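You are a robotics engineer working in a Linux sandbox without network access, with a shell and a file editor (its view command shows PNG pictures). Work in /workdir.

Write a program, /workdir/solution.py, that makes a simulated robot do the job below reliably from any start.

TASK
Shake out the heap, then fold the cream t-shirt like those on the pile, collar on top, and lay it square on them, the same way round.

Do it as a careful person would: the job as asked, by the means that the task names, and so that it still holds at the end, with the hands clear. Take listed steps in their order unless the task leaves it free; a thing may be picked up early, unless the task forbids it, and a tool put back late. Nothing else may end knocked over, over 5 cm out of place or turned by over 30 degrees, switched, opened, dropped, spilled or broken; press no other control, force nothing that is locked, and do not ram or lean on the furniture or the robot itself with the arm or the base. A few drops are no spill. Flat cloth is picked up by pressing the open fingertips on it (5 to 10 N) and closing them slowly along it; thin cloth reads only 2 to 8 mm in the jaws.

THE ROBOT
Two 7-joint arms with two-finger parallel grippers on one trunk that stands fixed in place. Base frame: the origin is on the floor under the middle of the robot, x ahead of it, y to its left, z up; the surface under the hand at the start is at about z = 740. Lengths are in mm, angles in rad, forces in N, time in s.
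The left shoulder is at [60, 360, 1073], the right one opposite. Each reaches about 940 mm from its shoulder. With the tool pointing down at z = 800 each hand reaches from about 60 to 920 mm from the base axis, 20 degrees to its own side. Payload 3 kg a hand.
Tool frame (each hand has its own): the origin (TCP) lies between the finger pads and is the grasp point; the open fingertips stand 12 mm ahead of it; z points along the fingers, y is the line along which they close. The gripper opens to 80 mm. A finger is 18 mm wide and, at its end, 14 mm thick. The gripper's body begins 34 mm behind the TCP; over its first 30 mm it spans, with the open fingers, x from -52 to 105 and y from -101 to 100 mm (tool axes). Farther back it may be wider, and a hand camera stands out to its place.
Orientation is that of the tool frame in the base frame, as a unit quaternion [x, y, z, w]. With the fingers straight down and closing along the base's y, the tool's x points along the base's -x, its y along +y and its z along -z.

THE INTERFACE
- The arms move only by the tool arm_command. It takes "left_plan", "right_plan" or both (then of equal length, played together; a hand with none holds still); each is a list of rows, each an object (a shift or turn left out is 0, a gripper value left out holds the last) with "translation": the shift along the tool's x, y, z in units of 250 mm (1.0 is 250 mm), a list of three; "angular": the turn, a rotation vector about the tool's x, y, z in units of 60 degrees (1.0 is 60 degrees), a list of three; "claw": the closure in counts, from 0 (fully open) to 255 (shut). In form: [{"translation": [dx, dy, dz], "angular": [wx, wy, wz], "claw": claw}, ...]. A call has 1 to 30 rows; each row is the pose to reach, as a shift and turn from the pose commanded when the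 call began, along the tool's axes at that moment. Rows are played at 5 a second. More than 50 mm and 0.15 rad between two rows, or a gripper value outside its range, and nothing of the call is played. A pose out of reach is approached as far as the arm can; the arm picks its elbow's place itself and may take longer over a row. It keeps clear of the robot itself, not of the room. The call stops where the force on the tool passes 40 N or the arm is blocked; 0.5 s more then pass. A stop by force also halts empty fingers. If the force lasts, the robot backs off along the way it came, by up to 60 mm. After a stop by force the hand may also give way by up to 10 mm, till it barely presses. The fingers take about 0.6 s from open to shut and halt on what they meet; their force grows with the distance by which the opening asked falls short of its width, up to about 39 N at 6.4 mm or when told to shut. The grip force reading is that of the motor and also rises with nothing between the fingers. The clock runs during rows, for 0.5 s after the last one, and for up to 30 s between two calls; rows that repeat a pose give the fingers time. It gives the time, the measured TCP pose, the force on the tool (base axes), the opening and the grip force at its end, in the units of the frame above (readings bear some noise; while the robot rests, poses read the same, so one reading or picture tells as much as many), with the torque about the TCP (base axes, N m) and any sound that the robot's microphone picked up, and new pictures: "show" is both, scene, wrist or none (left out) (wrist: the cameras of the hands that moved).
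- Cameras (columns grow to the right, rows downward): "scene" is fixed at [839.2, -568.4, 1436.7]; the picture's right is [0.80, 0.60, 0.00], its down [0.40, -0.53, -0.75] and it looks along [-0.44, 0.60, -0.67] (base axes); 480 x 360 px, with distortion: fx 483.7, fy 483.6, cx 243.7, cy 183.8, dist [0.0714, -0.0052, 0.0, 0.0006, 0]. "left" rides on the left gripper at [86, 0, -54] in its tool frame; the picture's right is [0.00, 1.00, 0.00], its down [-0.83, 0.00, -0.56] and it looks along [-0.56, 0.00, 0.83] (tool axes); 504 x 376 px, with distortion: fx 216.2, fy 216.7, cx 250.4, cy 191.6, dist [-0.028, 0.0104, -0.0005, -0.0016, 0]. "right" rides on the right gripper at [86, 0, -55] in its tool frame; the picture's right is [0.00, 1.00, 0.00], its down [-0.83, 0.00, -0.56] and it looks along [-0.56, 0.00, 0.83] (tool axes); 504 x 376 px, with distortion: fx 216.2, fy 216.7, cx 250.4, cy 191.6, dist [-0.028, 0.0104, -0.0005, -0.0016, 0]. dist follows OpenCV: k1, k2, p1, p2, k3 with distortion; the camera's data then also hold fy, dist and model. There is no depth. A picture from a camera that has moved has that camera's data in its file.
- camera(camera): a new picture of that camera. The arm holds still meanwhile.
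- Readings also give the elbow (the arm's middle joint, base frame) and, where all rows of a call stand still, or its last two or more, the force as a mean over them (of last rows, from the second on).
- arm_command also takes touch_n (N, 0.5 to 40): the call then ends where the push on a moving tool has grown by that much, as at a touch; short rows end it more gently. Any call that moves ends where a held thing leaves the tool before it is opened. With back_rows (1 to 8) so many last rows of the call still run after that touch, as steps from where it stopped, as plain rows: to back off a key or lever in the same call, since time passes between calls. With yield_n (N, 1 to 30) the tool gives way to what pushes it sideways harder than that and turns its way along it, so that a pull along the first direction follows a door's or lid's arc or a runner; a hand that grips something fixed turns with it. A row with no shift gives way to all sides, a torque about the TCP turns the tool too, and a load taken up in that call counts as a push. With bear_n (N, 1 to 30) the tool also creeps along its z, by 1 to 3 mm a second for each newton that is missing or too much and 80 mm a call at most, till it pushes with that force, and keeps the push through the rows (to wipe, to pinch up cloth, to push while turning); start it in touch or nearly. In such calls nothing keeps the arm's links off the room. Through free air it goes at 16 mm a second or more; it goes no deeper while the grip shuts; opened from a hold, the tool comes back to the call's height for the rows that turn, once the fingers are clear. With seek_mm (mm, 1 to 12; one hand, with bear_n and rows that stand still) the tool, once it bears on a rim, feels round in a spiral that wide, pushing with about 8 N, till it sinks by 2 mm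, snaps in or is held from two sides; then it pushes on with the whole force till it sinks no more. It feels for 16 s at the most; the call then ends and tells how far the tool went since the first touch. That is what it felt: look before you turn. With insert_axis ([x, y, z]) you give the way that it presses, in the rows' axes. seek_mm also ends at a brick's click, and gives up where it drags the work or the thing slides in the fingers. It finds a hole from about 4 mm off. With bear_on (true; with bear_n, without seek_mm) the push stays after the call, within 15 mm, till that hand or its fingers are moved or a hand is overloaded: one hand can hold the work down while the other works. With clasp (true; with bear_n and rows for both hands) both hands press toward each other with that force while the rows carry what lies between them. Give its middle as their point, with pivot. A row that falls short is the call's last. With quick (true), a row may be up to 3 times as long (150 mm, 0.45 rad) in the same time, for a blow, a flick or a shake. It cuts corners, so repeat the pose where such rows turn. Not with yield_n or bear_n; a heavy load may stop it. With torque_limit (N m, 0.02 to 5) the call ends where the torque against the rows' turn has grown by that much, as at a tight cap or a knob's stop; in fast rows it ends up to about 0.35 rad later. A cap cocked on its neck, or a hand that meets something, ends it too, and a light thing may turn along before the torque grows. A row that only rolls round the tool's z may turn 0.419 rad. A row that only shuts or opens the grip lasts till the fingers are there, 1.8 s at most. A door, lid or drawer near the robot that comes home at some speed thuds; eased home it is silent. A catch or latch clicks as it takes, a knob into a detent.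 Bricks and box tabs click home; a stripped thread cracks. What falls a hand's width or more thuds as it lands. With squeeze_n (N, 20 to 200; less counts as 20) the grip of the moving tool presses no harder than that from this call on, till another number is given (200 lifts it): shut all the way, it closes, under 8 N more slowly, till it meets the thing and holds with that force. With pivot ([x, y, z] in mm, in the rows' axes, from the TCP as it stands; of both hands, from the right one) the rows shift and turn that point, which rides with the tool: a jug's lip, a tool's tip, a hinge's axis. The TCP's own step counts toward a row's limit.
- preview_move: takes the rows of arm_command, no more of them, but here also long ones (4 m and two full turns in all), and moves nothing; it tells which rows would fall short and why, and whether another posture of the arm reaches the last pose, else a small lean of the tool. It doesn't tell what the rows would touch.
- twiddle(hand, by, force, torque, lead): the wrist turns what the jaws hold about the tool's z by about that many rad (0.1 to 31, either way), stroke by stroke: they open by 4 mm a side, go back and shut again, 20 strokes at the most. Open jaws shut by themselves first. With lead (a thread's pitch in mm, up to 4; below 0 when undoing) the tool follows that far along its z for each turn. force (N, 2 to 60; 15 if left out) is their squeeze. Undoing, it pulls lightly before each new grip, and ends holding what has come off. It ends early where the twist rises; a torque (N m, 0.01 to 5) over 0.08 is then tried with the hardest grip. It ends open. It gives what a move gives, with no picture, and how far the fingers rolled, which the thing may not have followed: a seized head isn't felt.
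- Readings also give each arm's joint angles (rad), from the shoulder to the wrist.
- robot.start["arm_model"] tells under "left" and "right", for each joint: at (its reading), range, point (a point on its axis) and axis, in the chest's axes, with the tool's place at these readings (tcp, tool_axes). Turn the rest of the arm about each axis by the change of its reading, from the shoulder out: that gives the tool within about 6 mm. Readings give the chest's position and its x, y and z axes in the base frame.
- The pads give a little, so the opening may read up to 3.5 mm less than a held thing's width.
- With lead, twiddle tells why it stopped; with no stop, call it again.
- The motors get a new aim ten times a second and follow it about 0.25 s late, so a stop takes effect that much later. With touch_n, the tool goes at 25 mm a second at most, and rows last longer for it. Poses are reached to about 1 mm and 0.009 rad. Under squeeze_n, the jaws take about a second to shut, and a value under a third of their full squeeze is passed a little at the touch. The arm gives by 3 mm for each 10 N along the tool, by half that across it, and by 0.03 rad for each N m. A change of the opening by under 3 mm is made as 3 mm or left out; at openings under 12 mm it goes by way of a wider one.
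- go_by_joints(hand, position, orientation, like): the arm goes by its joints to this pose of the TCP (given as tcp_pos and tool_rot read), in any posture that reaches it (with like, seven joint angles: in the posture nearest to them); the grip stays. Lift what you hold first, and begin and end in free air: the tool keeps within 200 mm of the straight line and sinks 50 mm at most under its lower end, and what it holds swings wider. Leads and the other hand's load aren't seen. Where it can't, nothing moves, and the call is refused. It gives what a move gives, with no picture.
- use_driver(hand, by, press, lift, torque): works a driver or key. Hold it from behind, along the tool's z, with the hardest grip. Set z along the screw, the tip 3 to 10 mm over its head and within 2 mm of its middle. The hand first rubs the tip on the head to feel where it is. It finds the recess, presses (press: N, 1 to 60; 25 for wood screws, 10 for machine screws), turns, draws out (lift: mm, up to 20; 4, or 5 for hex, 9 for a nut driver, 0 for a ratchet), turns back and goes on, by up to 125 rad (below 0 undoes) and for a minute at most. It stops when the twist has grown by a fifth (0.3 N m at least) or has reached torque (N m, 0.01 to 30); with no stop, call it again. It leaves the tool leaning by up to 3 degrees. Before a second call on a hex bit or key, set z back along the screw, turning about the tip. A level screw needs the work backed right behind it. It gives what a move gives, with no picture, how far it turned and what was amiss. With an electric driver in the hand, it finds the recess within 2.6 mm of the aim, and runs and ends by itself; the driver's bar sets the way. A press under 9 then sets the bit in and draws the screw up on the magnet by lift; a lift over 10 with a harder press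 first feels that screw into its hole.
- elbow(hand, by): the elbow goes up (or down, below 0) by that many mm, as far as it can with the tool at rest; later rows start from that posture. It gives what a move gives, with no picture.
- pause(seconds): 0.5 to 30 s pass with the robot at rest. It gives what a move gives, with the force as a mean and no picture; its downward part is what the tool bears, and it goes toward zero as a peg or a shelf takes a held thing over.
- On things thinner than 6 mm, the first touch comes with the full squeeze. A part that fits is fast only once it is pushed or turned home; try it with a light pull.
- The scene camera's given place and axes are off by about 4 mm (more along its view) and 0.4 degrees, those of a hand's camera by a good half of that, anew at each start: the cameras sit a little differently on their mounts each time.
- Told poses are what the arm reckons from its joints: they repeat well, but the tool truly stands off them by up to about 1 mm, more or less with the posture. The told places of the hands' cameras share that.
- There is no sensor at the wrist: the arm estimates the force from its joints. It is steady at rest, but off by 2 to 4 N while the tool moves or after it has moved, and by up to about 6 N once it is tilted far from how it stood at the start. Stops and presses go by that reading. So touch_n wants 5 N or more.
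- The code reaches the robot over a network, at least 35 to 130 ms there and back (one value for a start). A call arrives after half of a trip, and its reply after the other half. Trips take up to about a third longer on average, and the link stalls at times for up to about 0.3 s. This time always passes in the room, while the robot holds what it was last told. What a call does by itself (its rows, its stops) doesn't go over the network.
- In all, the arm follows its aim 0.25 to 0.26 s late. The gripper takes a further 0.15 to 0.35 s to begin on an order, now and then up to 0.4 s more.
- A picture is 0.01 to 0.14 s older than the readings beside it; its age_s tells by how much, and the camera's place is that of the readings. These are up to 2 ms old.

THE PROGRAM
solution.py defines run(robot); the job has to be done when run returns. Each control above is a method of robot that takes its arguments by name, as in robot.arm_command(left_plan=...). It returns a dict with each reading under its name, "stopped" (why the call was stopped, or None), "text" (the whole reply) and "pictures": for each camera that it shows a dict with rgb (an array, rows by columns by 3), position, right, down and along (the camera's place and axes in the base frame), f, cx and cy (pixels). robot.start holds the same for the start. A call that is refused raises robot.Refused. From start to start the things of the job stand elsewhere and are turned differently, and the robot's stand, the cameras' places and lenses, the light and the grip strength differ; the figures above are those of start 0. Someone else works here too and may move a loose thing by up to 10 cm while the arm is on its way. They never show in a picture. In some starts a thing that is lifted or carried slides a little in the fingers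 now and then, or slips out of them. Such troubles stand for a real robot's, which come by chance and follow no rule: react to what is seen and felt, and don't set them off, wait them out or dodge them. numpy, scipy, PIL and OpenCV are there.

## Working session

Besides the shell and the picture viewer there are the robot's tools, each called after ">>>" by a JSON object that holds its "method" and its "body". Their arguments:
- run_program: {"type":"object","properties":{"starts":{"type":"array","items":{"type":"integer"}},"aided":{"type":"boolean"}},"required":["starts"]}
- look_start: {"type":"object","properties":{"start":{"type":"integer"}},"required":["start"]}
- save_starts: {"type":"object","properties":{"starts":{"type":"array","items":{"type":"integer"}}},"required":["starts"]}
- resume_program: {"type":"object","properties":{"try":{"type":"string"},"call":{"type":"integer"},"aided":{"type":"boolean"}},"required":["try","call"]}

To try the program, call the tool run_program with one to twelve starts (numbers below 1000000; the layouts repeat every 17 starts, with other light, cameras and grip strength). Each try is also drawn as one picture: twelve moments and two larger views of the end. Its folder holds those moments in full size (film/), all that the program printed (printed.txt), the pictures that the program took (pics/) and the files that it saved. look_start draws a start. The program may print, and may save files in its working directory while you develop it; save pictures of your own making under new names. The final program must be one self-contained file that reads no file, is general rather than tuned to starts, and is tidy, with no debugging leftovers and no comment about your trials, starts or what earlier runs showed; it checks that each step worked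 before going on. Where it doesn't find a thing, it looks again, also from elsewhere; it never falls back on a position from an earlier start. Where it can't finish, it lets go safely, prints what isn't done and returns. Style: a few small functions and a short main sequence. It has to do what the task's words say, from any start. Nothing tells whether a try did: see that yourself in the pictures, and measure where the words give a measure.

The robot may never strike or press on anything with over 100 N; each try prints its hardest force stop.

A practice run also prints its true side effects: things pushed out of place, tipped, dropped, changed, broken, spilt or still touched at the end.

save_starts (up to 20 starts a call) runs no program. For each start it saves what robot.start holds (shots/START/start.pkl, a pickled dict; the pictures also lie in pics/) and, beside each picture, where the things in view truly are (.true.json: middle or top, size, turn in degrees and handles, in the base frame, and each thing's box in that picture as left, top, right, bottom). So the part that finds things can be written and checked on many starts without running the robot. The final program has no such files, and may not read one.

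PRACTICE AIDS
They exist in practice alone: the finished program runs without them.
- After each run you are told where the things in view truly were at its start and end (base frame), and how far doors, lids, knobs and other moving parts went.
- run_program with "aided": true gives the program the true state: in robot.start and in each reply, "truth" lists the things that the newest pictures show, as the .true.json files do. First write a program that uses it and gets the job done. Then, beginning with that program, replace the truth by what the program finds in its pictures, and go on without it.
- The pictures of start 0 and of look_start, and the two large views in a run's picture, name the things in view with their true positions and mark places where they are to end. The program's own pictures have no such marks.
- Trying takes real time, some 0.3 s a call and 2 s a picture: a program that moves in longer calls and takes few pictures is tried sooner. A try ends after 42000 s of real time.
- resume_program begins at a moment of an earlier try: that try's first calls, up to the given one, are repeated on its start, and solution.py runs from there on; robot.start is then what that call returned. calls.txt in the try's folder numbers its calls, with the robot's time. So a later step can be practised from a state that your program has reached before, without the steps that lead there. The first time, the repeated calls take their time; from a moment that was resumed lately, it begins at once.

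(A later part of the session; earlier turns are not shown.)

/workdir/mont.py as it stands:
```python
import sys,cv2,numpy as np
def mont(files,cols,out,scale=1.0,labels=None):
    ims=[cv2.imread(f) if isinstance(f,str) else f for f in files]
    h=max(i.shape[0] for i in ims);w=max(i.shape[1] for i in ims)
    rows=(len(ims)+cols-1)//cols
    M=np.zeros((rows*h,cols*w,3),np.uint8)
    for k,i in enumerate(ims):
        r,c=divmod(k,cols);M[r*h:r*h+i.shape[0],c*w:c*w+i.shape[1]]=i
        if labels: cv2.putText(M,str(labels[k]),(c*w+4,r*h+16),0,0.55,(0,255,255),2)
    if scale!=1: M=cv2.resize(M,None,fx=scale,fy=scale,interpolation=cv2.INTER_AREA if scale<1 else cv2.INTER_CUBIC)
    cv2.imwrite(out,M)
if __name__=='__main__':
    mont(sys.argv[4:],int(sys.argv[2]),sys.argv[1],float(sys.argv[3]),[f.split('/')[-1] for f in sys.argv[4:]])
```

```bash
mkdir -p /workdir/dev && cd /workdir && cat > dev/base.py <<'E'
import time
import numpy as np
import cv2
from scipy.spatial.transform import Rotation as Rot, Slerp

HANDS = ("left", "right")
DOWN = Rot.from_quat([0, 1, 0, 0])

def vec(*a): return np.array(a, float)

def tool(yaw=0.0, lean=0.0, towards=0.0):
    """Fingers down, turned by yaw (deg), then leaning so that they point `lean` deg towards the heading."""
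    t = np.radians(towards)
    return Rot.from_rotvec(np.radians(lean) * vec(np.sin(t), -np.cos(t), 0)) * Rot.from_euler("z", yaw, degrees=True) * DOWN

class Arms:
    def __init__(self, robot):
        self.robot = robot
        self.last = robot.start
        self.claw = {h: (0 if robot.start[h + "_width"] > 70 else 255 if robot.start[h + "_width"] < 20 else int(255*(1-robot.start[h + "_width"]/80))) for h in HANDS}
    def pos(self, h): return np.array(self.last[h + "_tcp_pos"], float)
    def rot(self, h): return Rot.from_quat(self.last[h + "_tool_rot"])
    def rows(self, h, poses):
        p0, r0 = self.pos(h), self.rot(h)
        return [{"translation": (r0.inv().apply(p - p0) / 250).tolist(),
                 "angular": ((r0.inv() * r).as_rotvec() / np.radians(60)).tolist(), "claw": int(c)} for p, r, c in poses]
    def play(self, paths, **opt):
        n = len(next(iter(paths.values())))
        for i in range(0, n, 30):
            plans = {h + "_plan": self.rows(h, p[i:i + 30]) for h, p in paths.items()}
            t=time.time()
            self.last = self.robot.arm_command(**plans, **opt)
            for h, p in paths.items(): self.claw[h] = p[i:i + 30][-1][2]
            print(f"[{self.last['clock']:.1f}s real {time.time()-t:.1f}]", {h: (self.pos(h).round().tolist(), self.last[h+'_width'], self.last[h+'_contact_force']) for h in paths}, self.last["stopped"], flush=True)
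            if self.last["stopped"]: break
        return self.last
    def go(self, step=40.0, turn=0.12, hold=0, **kw):
        goals = {h: kw.pop(h) for h in HANDS if h in kw}
        goals = {h: (g if isinstance(g, list) else [g]) for h, g in goals.items()}
        cur = {h: (self.pos(h), self.rot(h), self.claw[h]) for h in goals}
        paths = {h: [] for h in goals}
        for k in range(max(len(g) for g in goals.values())):
            nxt = {}
            for h, g in goals.items():
                w = tuple(g[min(k, len(g) - 1)]) + (None, None)
                nxt[h] = (cur[h][0] if w[0] is None else np.array(w[0], float), cur[h][1] if w[1] is None else w[1], cur[h][2] if w[2] is None else w[2])
            n = max(1, *(int(np.ceil(max(np.linalg.norm(nxt[h][0] - cur[h][0]) / step, (cur[h][1].inv() * nxt[h][1]).magnitude() / turn))) for h in goals))
            for h in goals:
                (p0, r0, c0), (p1, r1, c1) = cur[h], nxt[h]
                d = (r0.inv() * r1).as_rotvec()
                paths[h] += [(p0 + (p1 - p0) * s, r0 * Rot.from_rotvec(d * s), round(c0 + (c1 - c0) * s)) for s in np.arange(1, n + 1) / n]
            cur = nxt
        for h in goals: paths[h] += [paths[h][-1]] * hold
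        return self.play(paths, **kw)
    def see(self, cam):
        t=time.time()
        r = self.robot.camera(camera=cam)
        print('pic', cam, f'real {time.time()-t:.1f}')
        if 'truth' in r:
            self.truth = r['truth']
        return r["pictures"][cam]
E
cat > dev/e1.py <<'E'
def run(robot):
    A = Arms(robot)
    print(robot.start.get('truth'))
    A.go(right=([480,-420,1150], tool(0,25,180)), left=([480,150,1150], tool(0,25,180)))
    print(A.last['text'])
    A.see('left');A.see('right');A.see('scene')
    A.go(right=([470,-515,930], tool(0,25,180)), left=([520,-100,960], tool(0,25,180)))
    A.see('left');A.see('right');A.see('scene')
    A.go(right=([470,-515,1100], tool(0,0,180)), left=([598,-161,900], tool(0,0,180)))
    A.go(left=([598,-161,790],), step=20)
    A.go(left=(None,None,255), hold=4)
    print(A.last['text'])
    A.go(left=([550,-120,1350],))
    print(A.last['text'])
    A.go(right=([500,-600,1100], tool(90,60,90)))
    A.see('left');A.see('right');A.see('scene')
    print(A.truth)
E
cat dev/base.py dev/e1.py > solution.py
```

```text
(no output)
```

>>> {"method": "run_program", "body": {"starts": [0], "aided": true}}

```text
start 0: the program ran to its end; ended at 21 s after 16 calls; force stops 0; side effects: smock is still touched; picture: runs/003_start0/film.png
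truly, at the start (base frame, mm): cream t-shirt middle [598.0, -161.0, 773.0], its own corners (two of the hem, then the upper outer ends) [[569.0, -204.0, 775.0], [561.0, -180.0, 741.0], [608.0, -122.0, 741.0], [614.0, -280.0, 751.0]], the middle of its top edge [661.0, -173.0, 742.0], 17% lying open; small blue lily panel middle [594.0, 285.0, 800.0], turned -90.0 degrees; small green olive panel middle [524.0, 257.0, 800.0], turned -90.0 degrees; small red jug panel middle [664.0, 313.0, 800.0], turned -90.0 degrees; folded cream t-shirt middle [543.0, -515.0, 771.0], turned -81.0 degrees; folded cream t-shirt middle [555.0, -504.0, 750.0], turned -84.0 degrees; brass finial nut middle [434.0, 260.0, 754.0], turned 90.0 degrees; brass finial nut middle [434.0, 325.0, 754.0], turned 90.0 degrees
truly, at the end (base frame, mm): cream t-shirt middle [561.0, -129.0, 1177.0], its own corners (two of the hem, then the upper outer ends) [[528.0, -144.0, 1210.0], [508.0, -192.0, 1045.0], [634.0, -93.0, 1076.0], [570.0, -206.0, 1155.0]], the middle of its top edge [600.0, -121.0, 1100.0], 13% lying open; folded cream t-shirt middle [543.0, -515.0, 771.0], turned -81.0 degrees; folded cream t-shirt middle [555.0, -504.0, 750.0], turned -84.0 degrees
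.25, 0.52]
left_moment: [-0.16, 0.07, 0.06]
left_width: 13.1
left_finger_force: 39.3
left_joint angles: [0.702, 1.002, 0.098, 1.251, -0.105, 0.89, 0.815]
left_elbow: [291.8, 153.2, 1174.0]
right_tcp_pos: [471.1, -514.9, 1098.5]
right_tool_rot: [-0.001, 1.0, -0.001, -0.003]
right_contact_force: [0.0, -0.8, 1.9]
right_mean force: [0.11, -0.67, 1.91]
right_moment: [0.13, -0.06, -0.06]
right_width: 80.0
right_finger_force: 0.1
right_joint angles: [-0.164, -0.351, -0.18, 2.365, -0.072, 1.129, -0.304]
right_elbow: [26.0, -369.0, 1397.9]
left joints allow a turn about the tool's z of: [4.712, -1.571]
chest position: [-0.1, -0.1, 1073.1]
chest axes: [[1.0, 0.0, 0.0], [0.0, 1.0, 0.0], [0.0, 0.0, 1.0]]
[17.2s real 109.0] {'left': ([559.0, -128.0, 1247.0], 13.1, [-0.5, -1.6, -0.1])} None
clock: 17.2
left_tcp_pos: [559.3, -128.1, 1247.0]
left_tool_rot: [0.002, 1.0, 0.0, 0.0]
left_contact_force: [-0.5, -1.6, -0.1]
left_moment: [0.18, -0.12, 0.01]
left_width: 13.1
left_finger_force: 39.1
left_joint angles: [0.738, 0.771, 0.12, 0.445, -0.091, 1.929, 0.787]
left_elbow: [260.0, 165.0, 1243.0]
left hand out of reach, approached as far as the arm can: row 13 (row 13: the arm is stretched; short by 29.0 mm and 0.0 rad)
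right_tcp_pos: [471.2, -514.8, 1098.5]
right_tool_rot: [-0.001, 1.0, -0.001, -0.003]
right_contact_force: [0.4, -1.0, 1.7]
right_moment: [0.07, -0.05, -0.07]
right_width: 80.0
right_finger_force: 0.0
right_joint angles: [-0.164, -0.351, -0.18, 2.365, -0.072, 1.129, -0.304]
right_elbow: [25.1, -369.1, 1398.1]
left joints allow a turn about the tool's z of: [4.538, -1.222]
chest position: [-0.1, -0.1, 1073.1]
chest axes: [[1.0, 0.0, 0.0], [0.0, 1.0, 0.0], [0.0, 0.0, 1.0]]
[21.0s real 106.8] {'right': ([499.0, -600.0, 1101.0], 80.0, [0.3, -0.4, 1.6])} None
pic left real 4.1
pic right real 5.0
pic scene real 3.4
[{'name': 'cream t-shirt', 'centre': [561.0, -129.0, 1177.0], 'corners': [[475.0, -97.0, 1148.0], [498.0, -201.0, 1087.0], [663.0, -165.0, 1146.0], [623.0, -69.0, 1085.0]], 'top_z': 1275.0, 'own_corners': [[528.0, -144.0, 1210.0], [506.0, -192.0, 1045.0], [633.0, -92.0, 1076.0], [570.0, -206.0, 1155.0]], 'lies_open': 0.13, 'neck': [599.0, -121.0, 1100.0]}, {'name': 'folded cream t-shirt', 'centre': [543.0, -515.0, 771.0], 'size': [215.0, 244.0, 21.0], 'yaw': -81.0, 'tilt': 0, 'foot_top_z': [761.0, 781.0]}, {'name': 'folded cream t-shirt', 'centre': [555.0, -504.0, 750.0], 'size': [215.0, 244.0, 21.0], 'yaw': -84.0, 'tilt': 0, 'foot_top_z': [738.0, 762.0]}]
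```

```bash
cd /workdir/runs/003_start0; ls . pics film; grep -E "^\[[0-9]|^pic" printed.txt; cat calls.txt
```

```text
.:
calls.txt
film
film.png
pics
printed.txt
solution.py

film:
00_0s.png
01_2s.png
02_2s.png
03_5s.png
04_5s.png
05_14s.png
06_14s.png
07_21s.png
08_21s.png
09_21s.png
10_21s.png
11_21s.png

pics:
000_left.json
000_left.png
000_right.json
000_right.png
000_scene.json
000_scene.png
002_left.json
002_left.png
003_right.json
003_right.png
004_scene.json
004_scene.png
006_left.json
006_left.png
007_right.json
007_right.png
008_scene.json
008_scene.png
016_left.json
016_left.png
017_right.json
017_right.png
018_scene.json
018_scene.png
[1.6s real 3.4] {'left': ([480.0, 150.0, 1150.0], 80.0, [-0.5, -1.6, 0.3]), 'right': ([479.0, -420.0, 1150.0], 80.0, [-0.3, 0.3, 1.4])} None
pic left real 1.1
pic right real 0.8
pic scene real 0.7
[4.8s real 5.4] {'left': ([518.0, -100.0, 961.0], 80.0, [-0.9, -0.9, -1.4]), 'right': ([470.0, -515.0, 931.0], 80.0, [-0.6, -0.5, 1.2])} None
pic left real 1.0
pic right real 0.8
pic scene real 0.9
[7.4s real 5.4] {'left': ([598.0, -161.0, 900.0], 80.0, [-2.4, -0.2, -1.5]), 'right': ([471.0, -515.0, 1098.0], 80.0, [0.0, -1.2, 1.8])} None
[9.9s real 34.1] {'left': ([598.0, -161.0, 790.0], 80.0, [0.0, -0.4, 1.0])} None
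[13.7s real 99.0] {'left': ([598.0, -162.0, 790.0], 13.1, [-0.5, 0.4, 0.4])} None
[17.2s real 109.0] {'left': ([559.0, -128.0, 1247.0], 13.1, [-0.5, -1.6, -0.1])} None
[21.0s real 106.8] {'right': ([499.0, -600.0, 1101.0], 80.0, [0.3, -0.4, 1.6])} None
pic left real 4.1
pic right real 5.0
pic scene real 3.4
1 1.6 s arm_command
2 1.7 s camera
3 1.8 s camera
4 1.8 s camera
5 4.8 s arm_command
6 4.9 s camera
7 5.0 s camera
8 5.0 s camera
9 7.4 s arm_command
10 9.9 s arm_command
11 13.7 s arm_command
12 17.2 s arm_command
13 21.0 s arm_command
14 21.1 s camera
15 21.2 s camera
16 21.3 s camera
```

View /workdir/runs/003_start0/film.png

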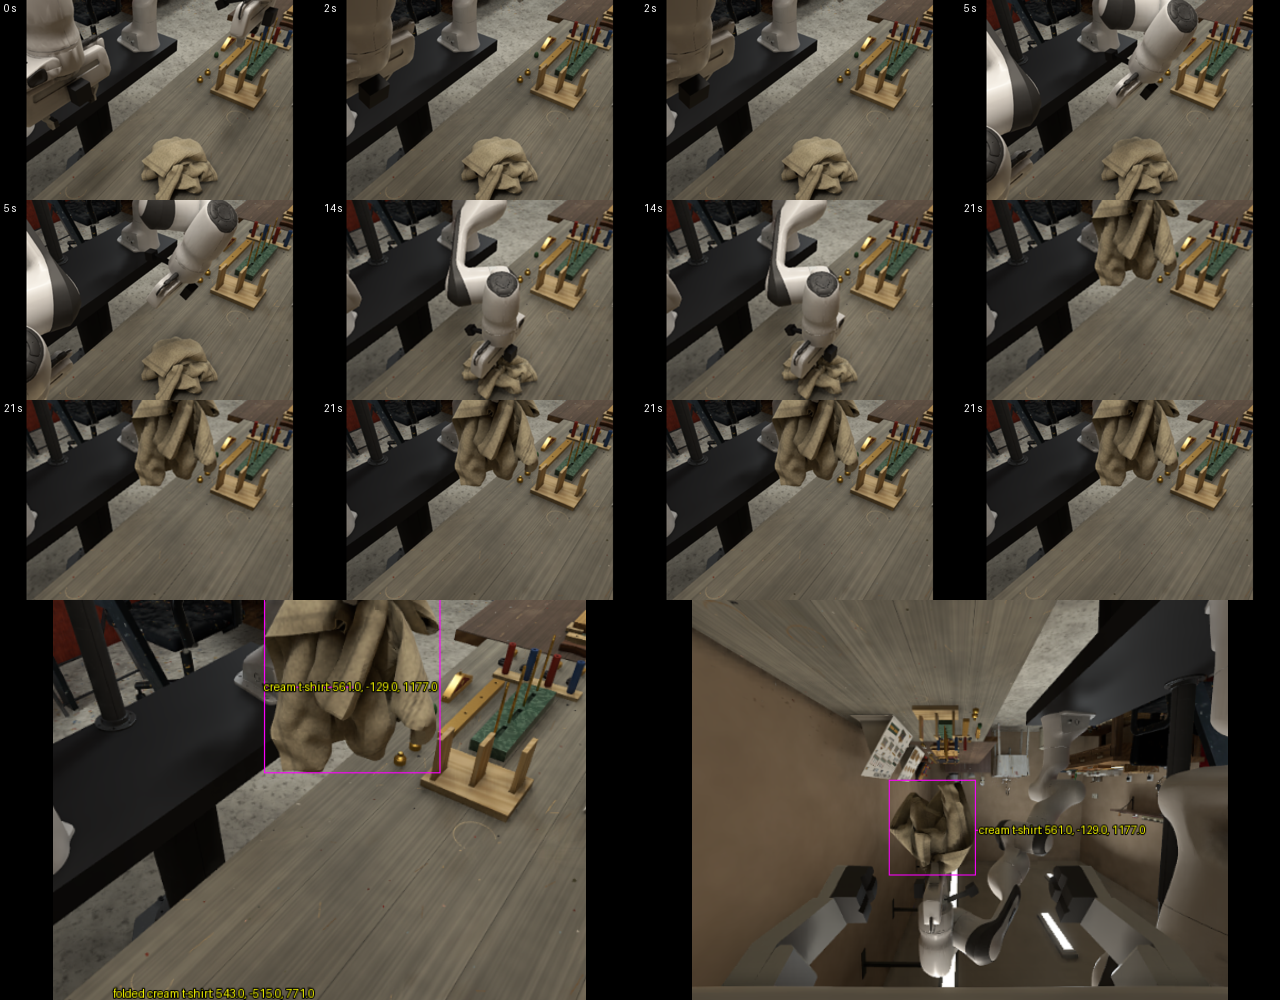

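```bash
cd /workdir; P=runs/003_start0/pics; python3 mont.py /tmp/a.png 2 1.6 $P/002_left.png $P/003_right.png $P/006_left.png $P/007_right.png; python3 mont.py /tmp/b.png 2 1.6 $P/016_left.png $P/017_right.png
```

```text
(no output)
```

View /tmp/a.png

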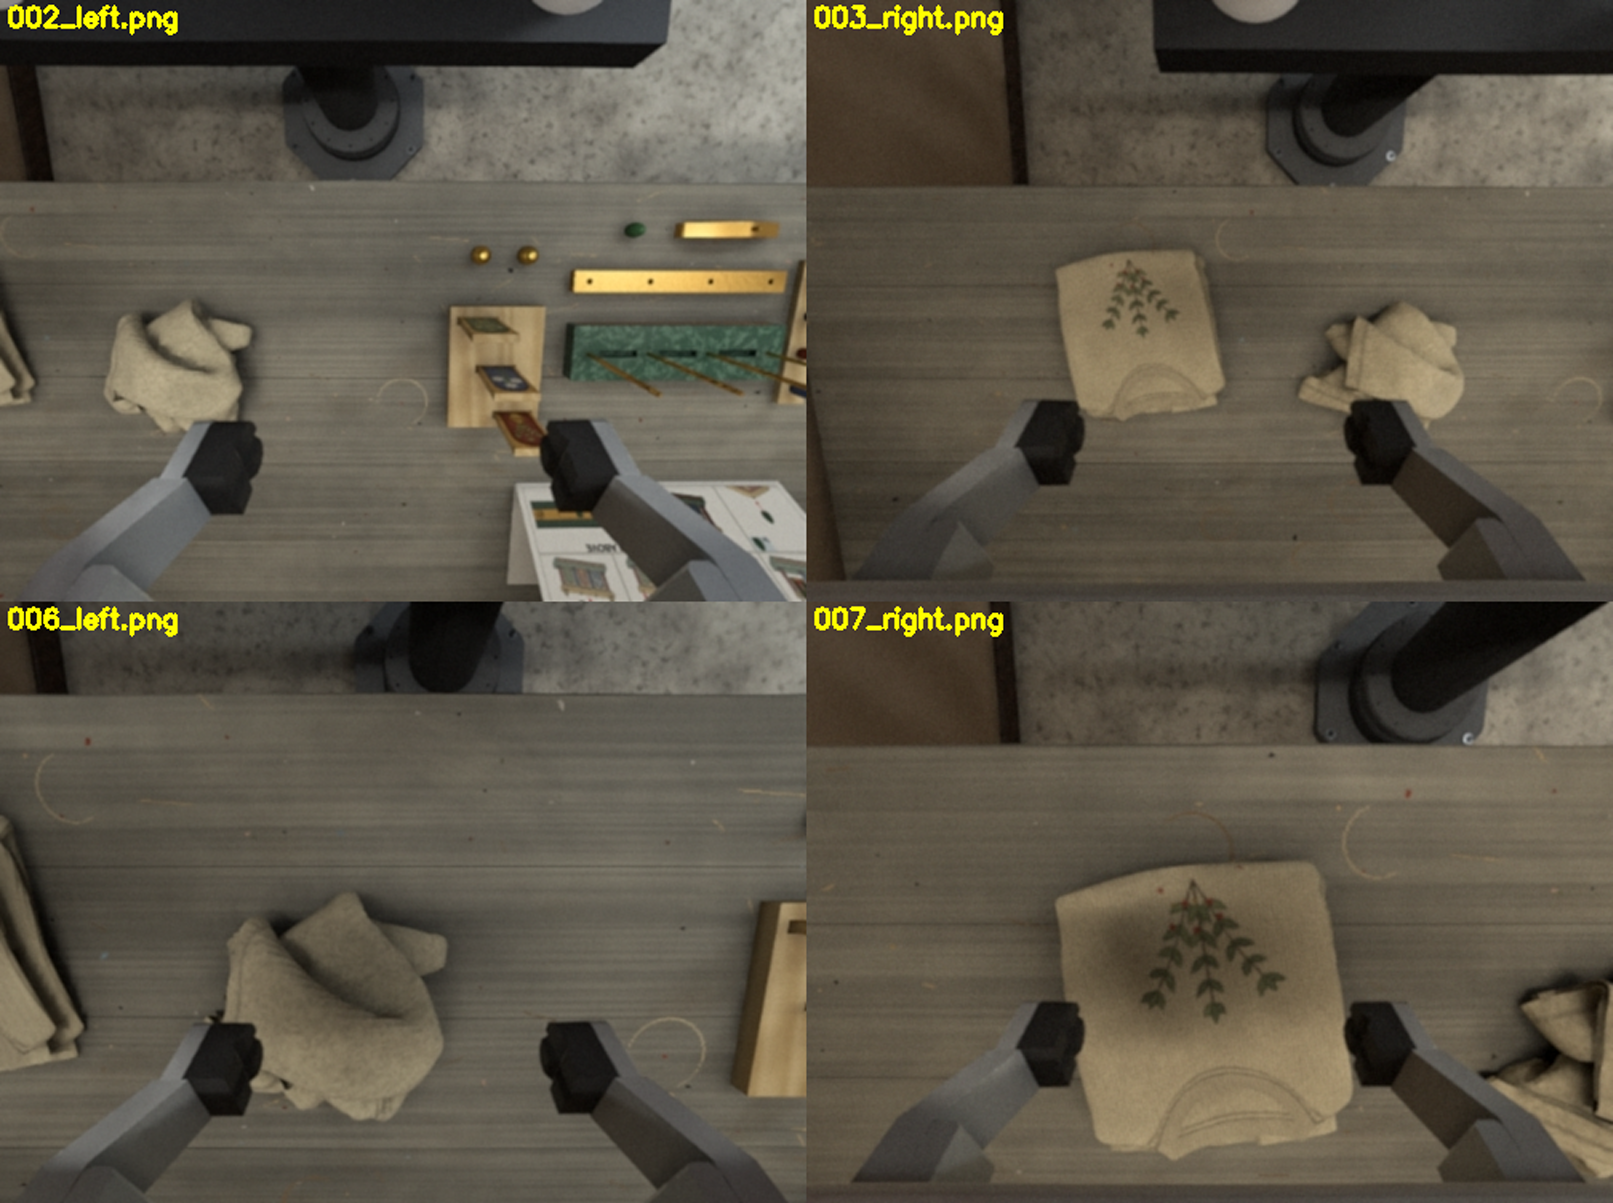

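View /tmp/b.png

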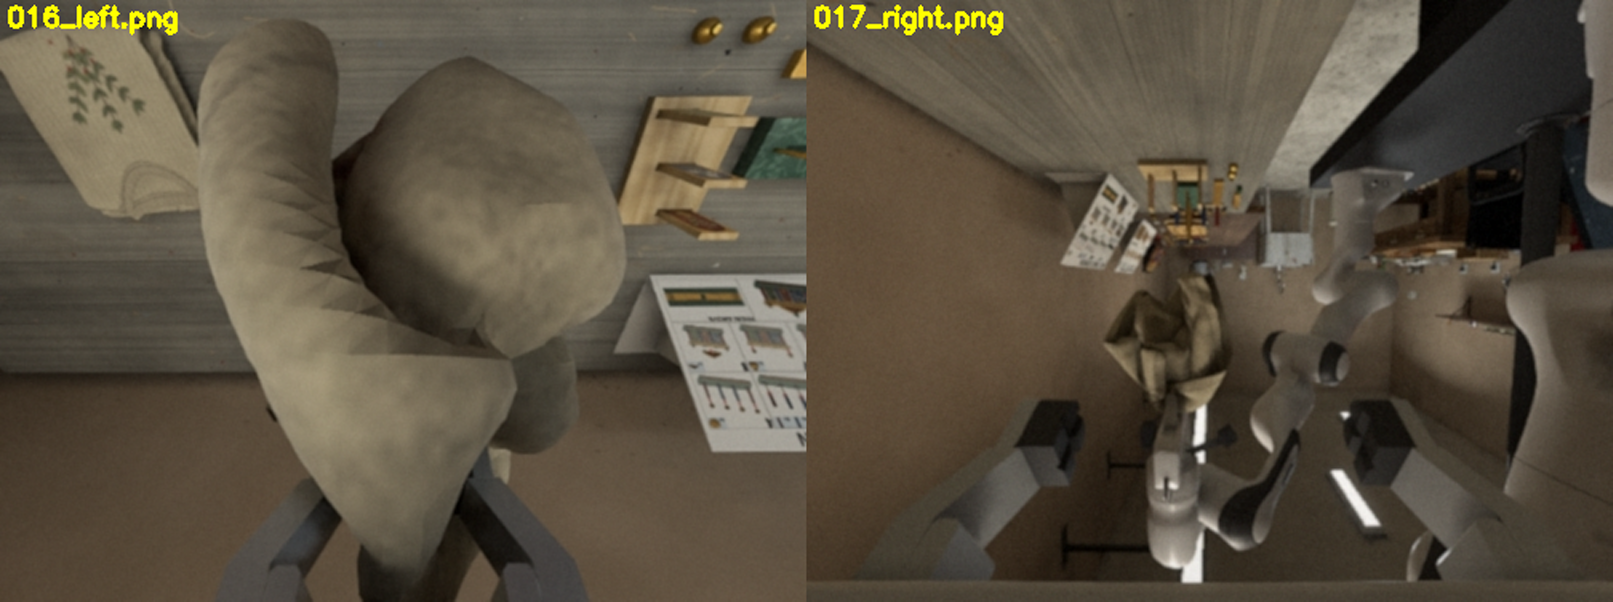

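```bash
cd /workdir; cat > dev/vis.py <<'E'
import json,glob,os,numpy as np,cv2
def load(f):
    f=f.replace('.png','')
    d=json.load(open(f+'.json'))
    p={k:(np.array(v,float) if isinstance(v,list) else v) for k,v in d.items()}
    p['rgb']=cv2.imread(f+'.png')[:,:,::-1].copy()
    return p
def project(pic,P):
    d=np.asarray(P,float)-pic['position']
    z=d@pic['along']; ok=z>20; z=np.where(ok,z,1)
    x=d@pic['right']/z; y=d@pic['down']/z
    k1,k2,p1,p2,k3=pic['dist']; r=x*x+y*y
    ok&=r<3
    s=1+k1*r+k2*r*r+k3*r**3
    u=pic['f']*(x*s+2*p1*x*y+p2*(r+2*x*x))+pic['cx']
    v=pic['fy']*(y*s+p1*(r+2*y*y)+2*p2*x*y)+pic['cy']
    return np.where(ok[...,None],np.stack([u,v],-1),-1000)
def ortho(pic,x0,x1,y0,y1,z=742,res=1.0):
    X,Y=np.meshgrid(np.arange(x0,x1,res),np.arange(y0,y1,res),indexing='ij')
    uv=project(pic,np.stack([X,Y,np.full_like(X,z,dtype=float)],-1)).astype(np.float32)
    return cv2.remap(pic['rgb'],uv[...,0],uv[...,1],cv2.INTER_CUBIC)
def grid(im,x0,y0,res,step=100):
    im=im.copy()
    for x in range(int(np.ceil(x0/step))*step,int(x0+im.shape[0]*res),step):
        r=int((x-x0)/res); cv2.line(im,(0,r),(12,r),(255,255,0),1); cv2.putText(im,str(x),(14,r+4),0,0.4,(255,255,0),1)
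        for y in range(int(np.ceil(y0/step))*step,int(y0+im.shape[1]*res),step):
            cv2.drawMarker(im,(int((y-y0)/res),r),(0,200,255),0,5,1)
    for y in range(int(np.ceil(y0/step))*step,int(y0+im.shape[1]*res),step):
        c=int((y-y0)/res); cv2.putText(im,str(y),(c-14,12),0,0.4,(255,255,0),1)
    return im
def save(f,rgb): cv2.imwrite(f,np.ascontiguousarray(rgb[:,:,::-1]))
E
python3 -c "
import sys; sys.path.insert(0,'dev')
from vis import *
from mont import mont
a=ortho(load('runs/003_start0/pics/003_right'),200,1150,-1100,700,740,1.25)
b=ortho(load('runs/003_start0/pics/002_left'),200,1150,-1100,700,740,1.25)
c=ortho(load('shots/0/pics/000_right'),200,1150,-1100,700,740,1.25)
d=ortho(load('shots/0/pics/000_left'),200,1150,-1100,700,740,1.25)
a[:,720:]=b[:,720:]; c[:,900:]=d[:,900:]
a[380:]=c[380:]
save('/tmp/a.png',grid(a,200,-1100,1.25))
ims=[]
for s,c in [(6,'right'),(13,'right'),(9,'right'),(16,'right'),(10,'right'),(7,'right'),(15,'scene'),(8,'scene'),(10,'scene'),(3,'scene'),(13,'scene'),(1,'scene')]:
    p=load(f'shots/{s}/pics/000_{c}'); T=json.load(open(f'shots/{s}/pics/000_right.true.json'))['things']; t=[t for t in T if t['name']=='cream t-shirt'][0]
    uv=project(p,t['centre']); k=np.linalg.norm(np.array(t['centre'])-p['position'])/p['f']; sc=k/0.65
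    M=np.array([[sc,0,220-sc*uv[0]],[0,sc,200-sc*uv[1]]])
    im=cv2.warpAffine(p['rgb'],M,(440,400),flags=cv2.INTER_CUBIC); im=np.clip(im*(200/np.percentile(im,97)),0,255).astype(np.uint8)
    for i,q in enumerate(t['own_corners']+[t['neck']]):
        w=M@np.r_[project(p,q),1]; cv2.circle(im,tuple(w.astype(int)),3,(255,0,0),1); cv2.putText(im,'0123n'[i],tuple(w.astype(int)+4),0,0.4,(255,0,0),1)
    ims.append(im[:,:,::-1].copy())
mont(ims,4,'/tmp/b.png')
"
```

```text
(no output)
```

View /tmp/a.png

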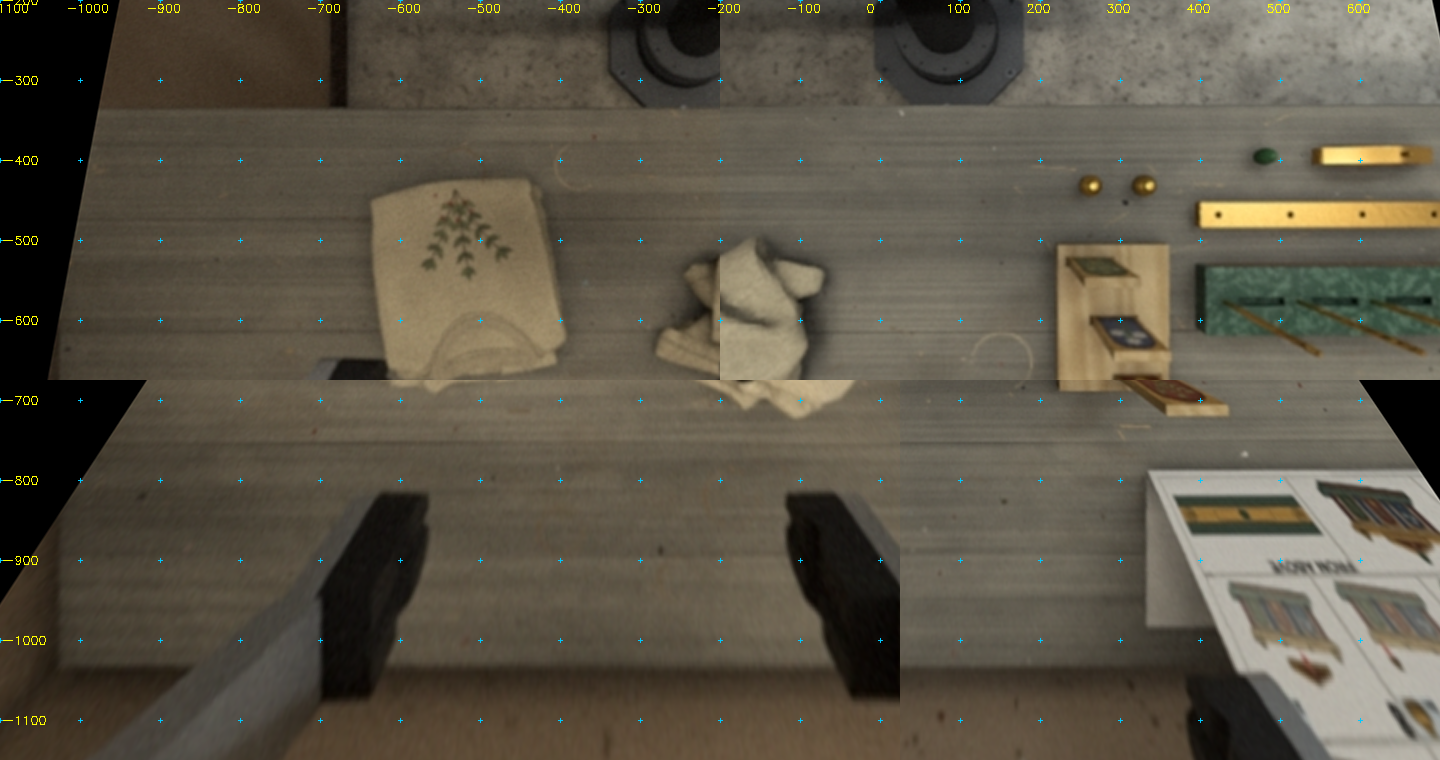

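View /tmp/b.png

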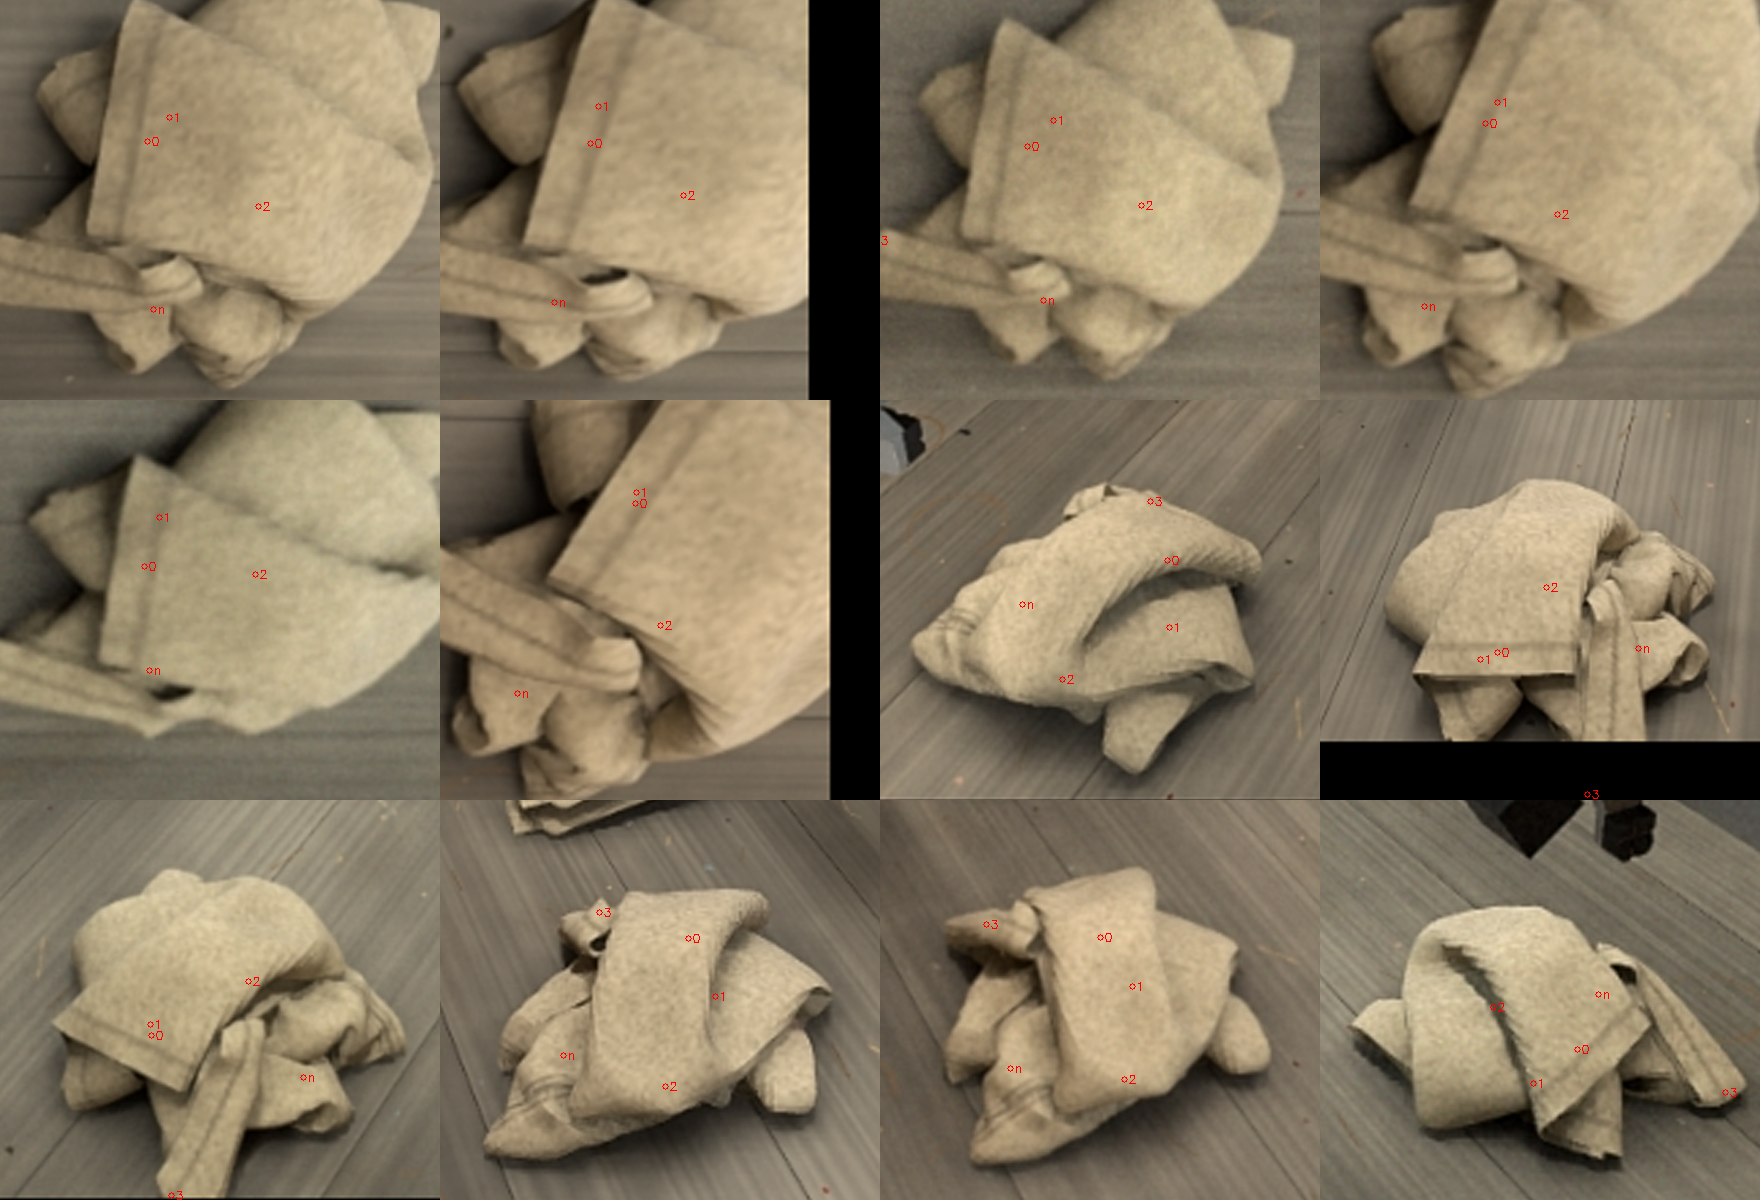

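```bash
cd /workdir; cat > dev/kin.py <<'E'
import pickle,numpy as np,sys
sys.path.insert(0,'/workdir/dev')
from base import *
from scipy.optimize import least_squares
ST=pickle.load(open('/workdir/shots/0/start.pkl','rb'))
CH=np.array([0,0,1073.])
def rod(a,t):
    K=np.array([[0,-a[2],a[1]],[a[2],0,-a[0]],[-a[1],a[0],0]]); return np.eye(3)+np.sin(t)*K+(1-np.cos(t))*K@K
def fk(h,q,full=False):
    m=ST['arm_model'][h]; R=np.eye(3); t=np.zeros(3); pts=[];axs=[]
    for i in range(7):
        a=np.array(m['axis'][i]); a/=np.linalg.norm(a); p=np.array(m['point'][i])
        pts.append(R@p+t+CH); axs.append(R@a)
        r=rod(a,q[i]-m['at'][i]); t=R@(p-r@p)+t; R=R@r
    P=R@np.array(m['tcp'])+t+CH; Rt=R@np.array(m['tool_axes']).T
    return (P,Rt,np.array(pts),np.array(axs)) if full else (P,Rt)
def ik(h,p,r,q0=None,n=80):
    m=ST['arm_model'][h]; lo,hi=np.array(m['range']).T
    qn=np.array([0,0,0,2.0,0,1.2,0.0])
    q=np.array(qn if q0 is None else q0,float)
    for i in range(n):
        P,R,pts,axs=fk(h,q,True)
        e=np.r_[(np.array(p)-P)/300,Rot.from_matrix(r.as_matrix()@R.T).as_rotvec()]
        J=np.vstack([np.cross(axs,P-pts).T/300,axs.T])
        free=np.ones(7)
        for _ in range(2):
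            Jf=J*free
            d=Jf.T@np.linalg.solve(Jf@Jf.T+0.003*np.eye(6),e)
            free=free*~(((q<=lo+1e-6)&(d<0))|((q>=hi-1e-6)&(d>0)))
        d*=min(1,0.3/(np.abs(d).max()+1e-9))
        q=np.clip(q+d,lo,hi)
        if np.abs(e).max()<1e-3: break
    return q,np.linalg.norm(e[:3])*300,np.linalg.norm(e[3:])
E
python3 -c "
import sys; sys.path.insert(0,'dev')
from kin import *
np.set_printoptions(precision=2,suppress=True,linewidth=150)
for lean in (0,30,45,60,75,90):
  for x,y in ((500,-100),(500,100),(450,-250)):
    zs=[z for z in range(1100,1900,25) if (lambda r:r[1]<2 and r[2]<.02)(ik('right',[x,y,z],tool(0,lean,np.degrees(np.arctan2(y+360,x-60)))))]
    print(lean,x,y,max(zs))
for lean in (0,15,30,45):
    rs=[r for r in range(600,1000,10) if (lambda r:r[1]<2 and r[2]<.02)(ik('right',[60+r,-360,755],tool(0,lean,0)))]
    print('reach',lean,max(rs))
for yaw in (-180,-135,-90,90,135,180):
    print(yaw,ik('right',[550,-100,755],tool(yaw)),ik('left',[550,100,755],tool(yaw)))
"
```

```text
0 500 -100 1450
0 500 100 1325
0 450 -250 1500
30 500 -100 1575
30 500 100 1475
30 450 -250 1600
45 500 -100 1625
45 500 100 1550
45 450 -250 1675
60 500 -100 1700
60 500 100 1625
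60 450 -250 1725
75 500 -100 1750
75 500 100 1675
75 450 -250 1800
90 500 -100 1800
90 500 100 1725
90 450 -250 1850
reach 0 800
reach 15 840
reach 30 870
reach 45 890
-180 (array([ 0.15,  0.63,  0.3 ,  2.14, -0.44,  0.42, -2.35]), np.float64(0.04146001281571162), np.float64(7.316573785391221e-05)) (array([ 0.37,  0.89,  0.19,  1.59,  2.86, -0.58,  0.71]), np.float64(19.18442125468893), np.float64(0.11151997086849412))
-135 (array([ 1.52,  1.06, -1.01,  2.05,  1.29,  0.88,  2.08]), np.float64(0.08049913865407769), np.float64(0.0013748972106909037)) (array([ 0.22,  0.62,  0.24,  2.15, -0.35,  0.41, -1.62]), np.float64(0.020740907238676255), np.float64(5.31569041659646e-05))
-90 (array([ 0.47,  0.6 ,  0.02,  2.16, -0.02,  0.38,  2.07]), np.float64(0.049849375549274044), np.float64(0.00011765149346391918)) (array([ 0.28,  0.61,  0.18,  2.15, -0.26,  0.4 , -0.9 ]), np.float64(0.039843441205837174), np.float64(0.00012255496975206937))
90 (array([ 0.28,  0.61,  0.18,  2.15, -0.26,  0.4 , -0.9 ]), np.float64(0.03969683489348765), np.float64(0.00012252965294554533)) (array([ 0.47,  0.6 ,  0.02,  2.16, -0.02,  0.38,  2.08]), np.float64(0.050102274565157), np.float64(0.00011799488569139363))
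135 (array([ 0.22,  0.62,  0.24,  2.15, -0.35,  0.41, -1.62]), np.float64(0.020623643542993994), np.float64(5.309434820653062e-05)) (array([ 1.52,  1.06, -1.01,  2.05,  1.29,  0.88,  2.08]), np.float64(0.08076233007160667), np.float64(0.0013790725043750023))
180 (array([ 0.15,  0.63,  0.3 ,  2.14, -0.44,  0.42, -2.35]), np.float64(0.04146001281554189), np.float64(7.31657378544969e-05)) (array([ 0.37,  0.89,  0.19,  1.59,  2.86, -0.58,  0.71]), np.float64(19.184421254697956), np.float64(0.11151997086847691))
```

```bash
cd /workdir; cat > dev/aid.py <<'E'
def shirt(A, cam=None):
    if cam: A.see(cam)
    T = A.truth if cam else A.robot.start['truth']
    for t in T:
        if t['name']=='cream t-shirt':
            print('TRUTH',t['own_corners'],t['neck'],t['centre'],t['lies_open'],t['top_z'],flush=True)
            return t
    print('TRUTH none')
def lookpose(cam, target, up=(0,0,1)):
    """tool pose that puts the hand camera at cam, looking at target"""
    a = np.array(target,float)-cam; a/=np.linalg.norm(a)
    r = np.cross(a, up); r/=np.linalg.norm(r); d=np.cross(a,r)
    C = np.array([[0,1,0],[-.828,0,-.561],[-.561,0,.828]])
    R = Rot.from_matrix(np.array([r,d,a]).T@C)
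    return np.array(cam,float)-R.apply([86,0,-55]), R
E
cat > dev/e2.py <<'E'
def run(robot):
    A = Arms(robot)
    v = {465:'A',523:'B',497:'C',515:'D'}[int(robot.start['left_tcp_pos'][0])]
    t = shirt(A)
    c3, n, c = np.array(t['own_corners'][3]), np.array(t['neck']), np.array(t['centre'])
    d = (n-c3)[:2]; d/=np.linalg.norm(d); yaw=np.degrees(np.arctan2(d[1],d[0]))+8
    H = vec(480,-60,1600)
    RH = tool(0,70,30)
    Lp, Lr = vec(470,480,1150), tool(-90,60,-90)
    if v=='B':
        c0=np.array(t['own_corners'][0]); g=c0+vec(0,15,0)
        A.go(right=([g[0],g[1],900],tool(yaw)), left=(Lp,Lr),step=48,turn=.145)
        A.go(right=([g[0],g[1],812],None),step=48)
    else:
        g=c3+np.r_[d*12,0]
        A.go(right=([g[0],g[1],900],tool(yaw),60), left=(Lp,Lr),step=48,turn=.145)
        A.see('right')
        A.go(right=[([g[0],g[1],770],None),([g[0],g[1],752],None)],step=48)
    A.go(right=(None,None,255))
    A.go(right=[([g[0],g[1],1100],None),(H,RH)],step=48,turn=.145)
    print(A.last['text'])
    shirt(A,'left');A.see('scene');A.see('right')
    if v in 'AB':
        P=[(H+vec(0,0,z),RH,255) for z in [-140,-140,0,0]*3]
        A.play({'right':P},quick=True)
    if v=='C':
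        P=[(H+vec(0,y,0),RH,255) for y in [-70,-70,70,70]*3+[0]]
        A.play({'right':P},quick=True)
    if v=='D':
        A.go(right=(None,None),hold=3)
    shirt(A,'left');A.see('scene')
E
cat dev/base.py dev/aid.py dev/e2.py > solution.py; python3 -c "
import sys; sys.path.insert(0,'dev')
from kin import *
print(ik('left',vec(470,480,1150), tool(-90,60,-90))); print(tool(-90,60,-90).apply([[0,0,1],[-.56,0,.83],[86,0,-55]]))"
```

```text
(array([ 0.09122972, -0.11630404, -0.72340329,  2.10608514,  0.74293145,
        1.79248305, -2.26702897]), np.float64(0.023501188563052524), np.float64(1.6608560815599097e-05))
[[ 0.00000000e+00 -8.66025404e-01 -5.00000000e-01]
 [ 7.77156117e-17 -9.98801085e-01  6.99742261e-02]
 [-1.19348975e-14  9.06313972e+01 -4.69781847e+01]]
```

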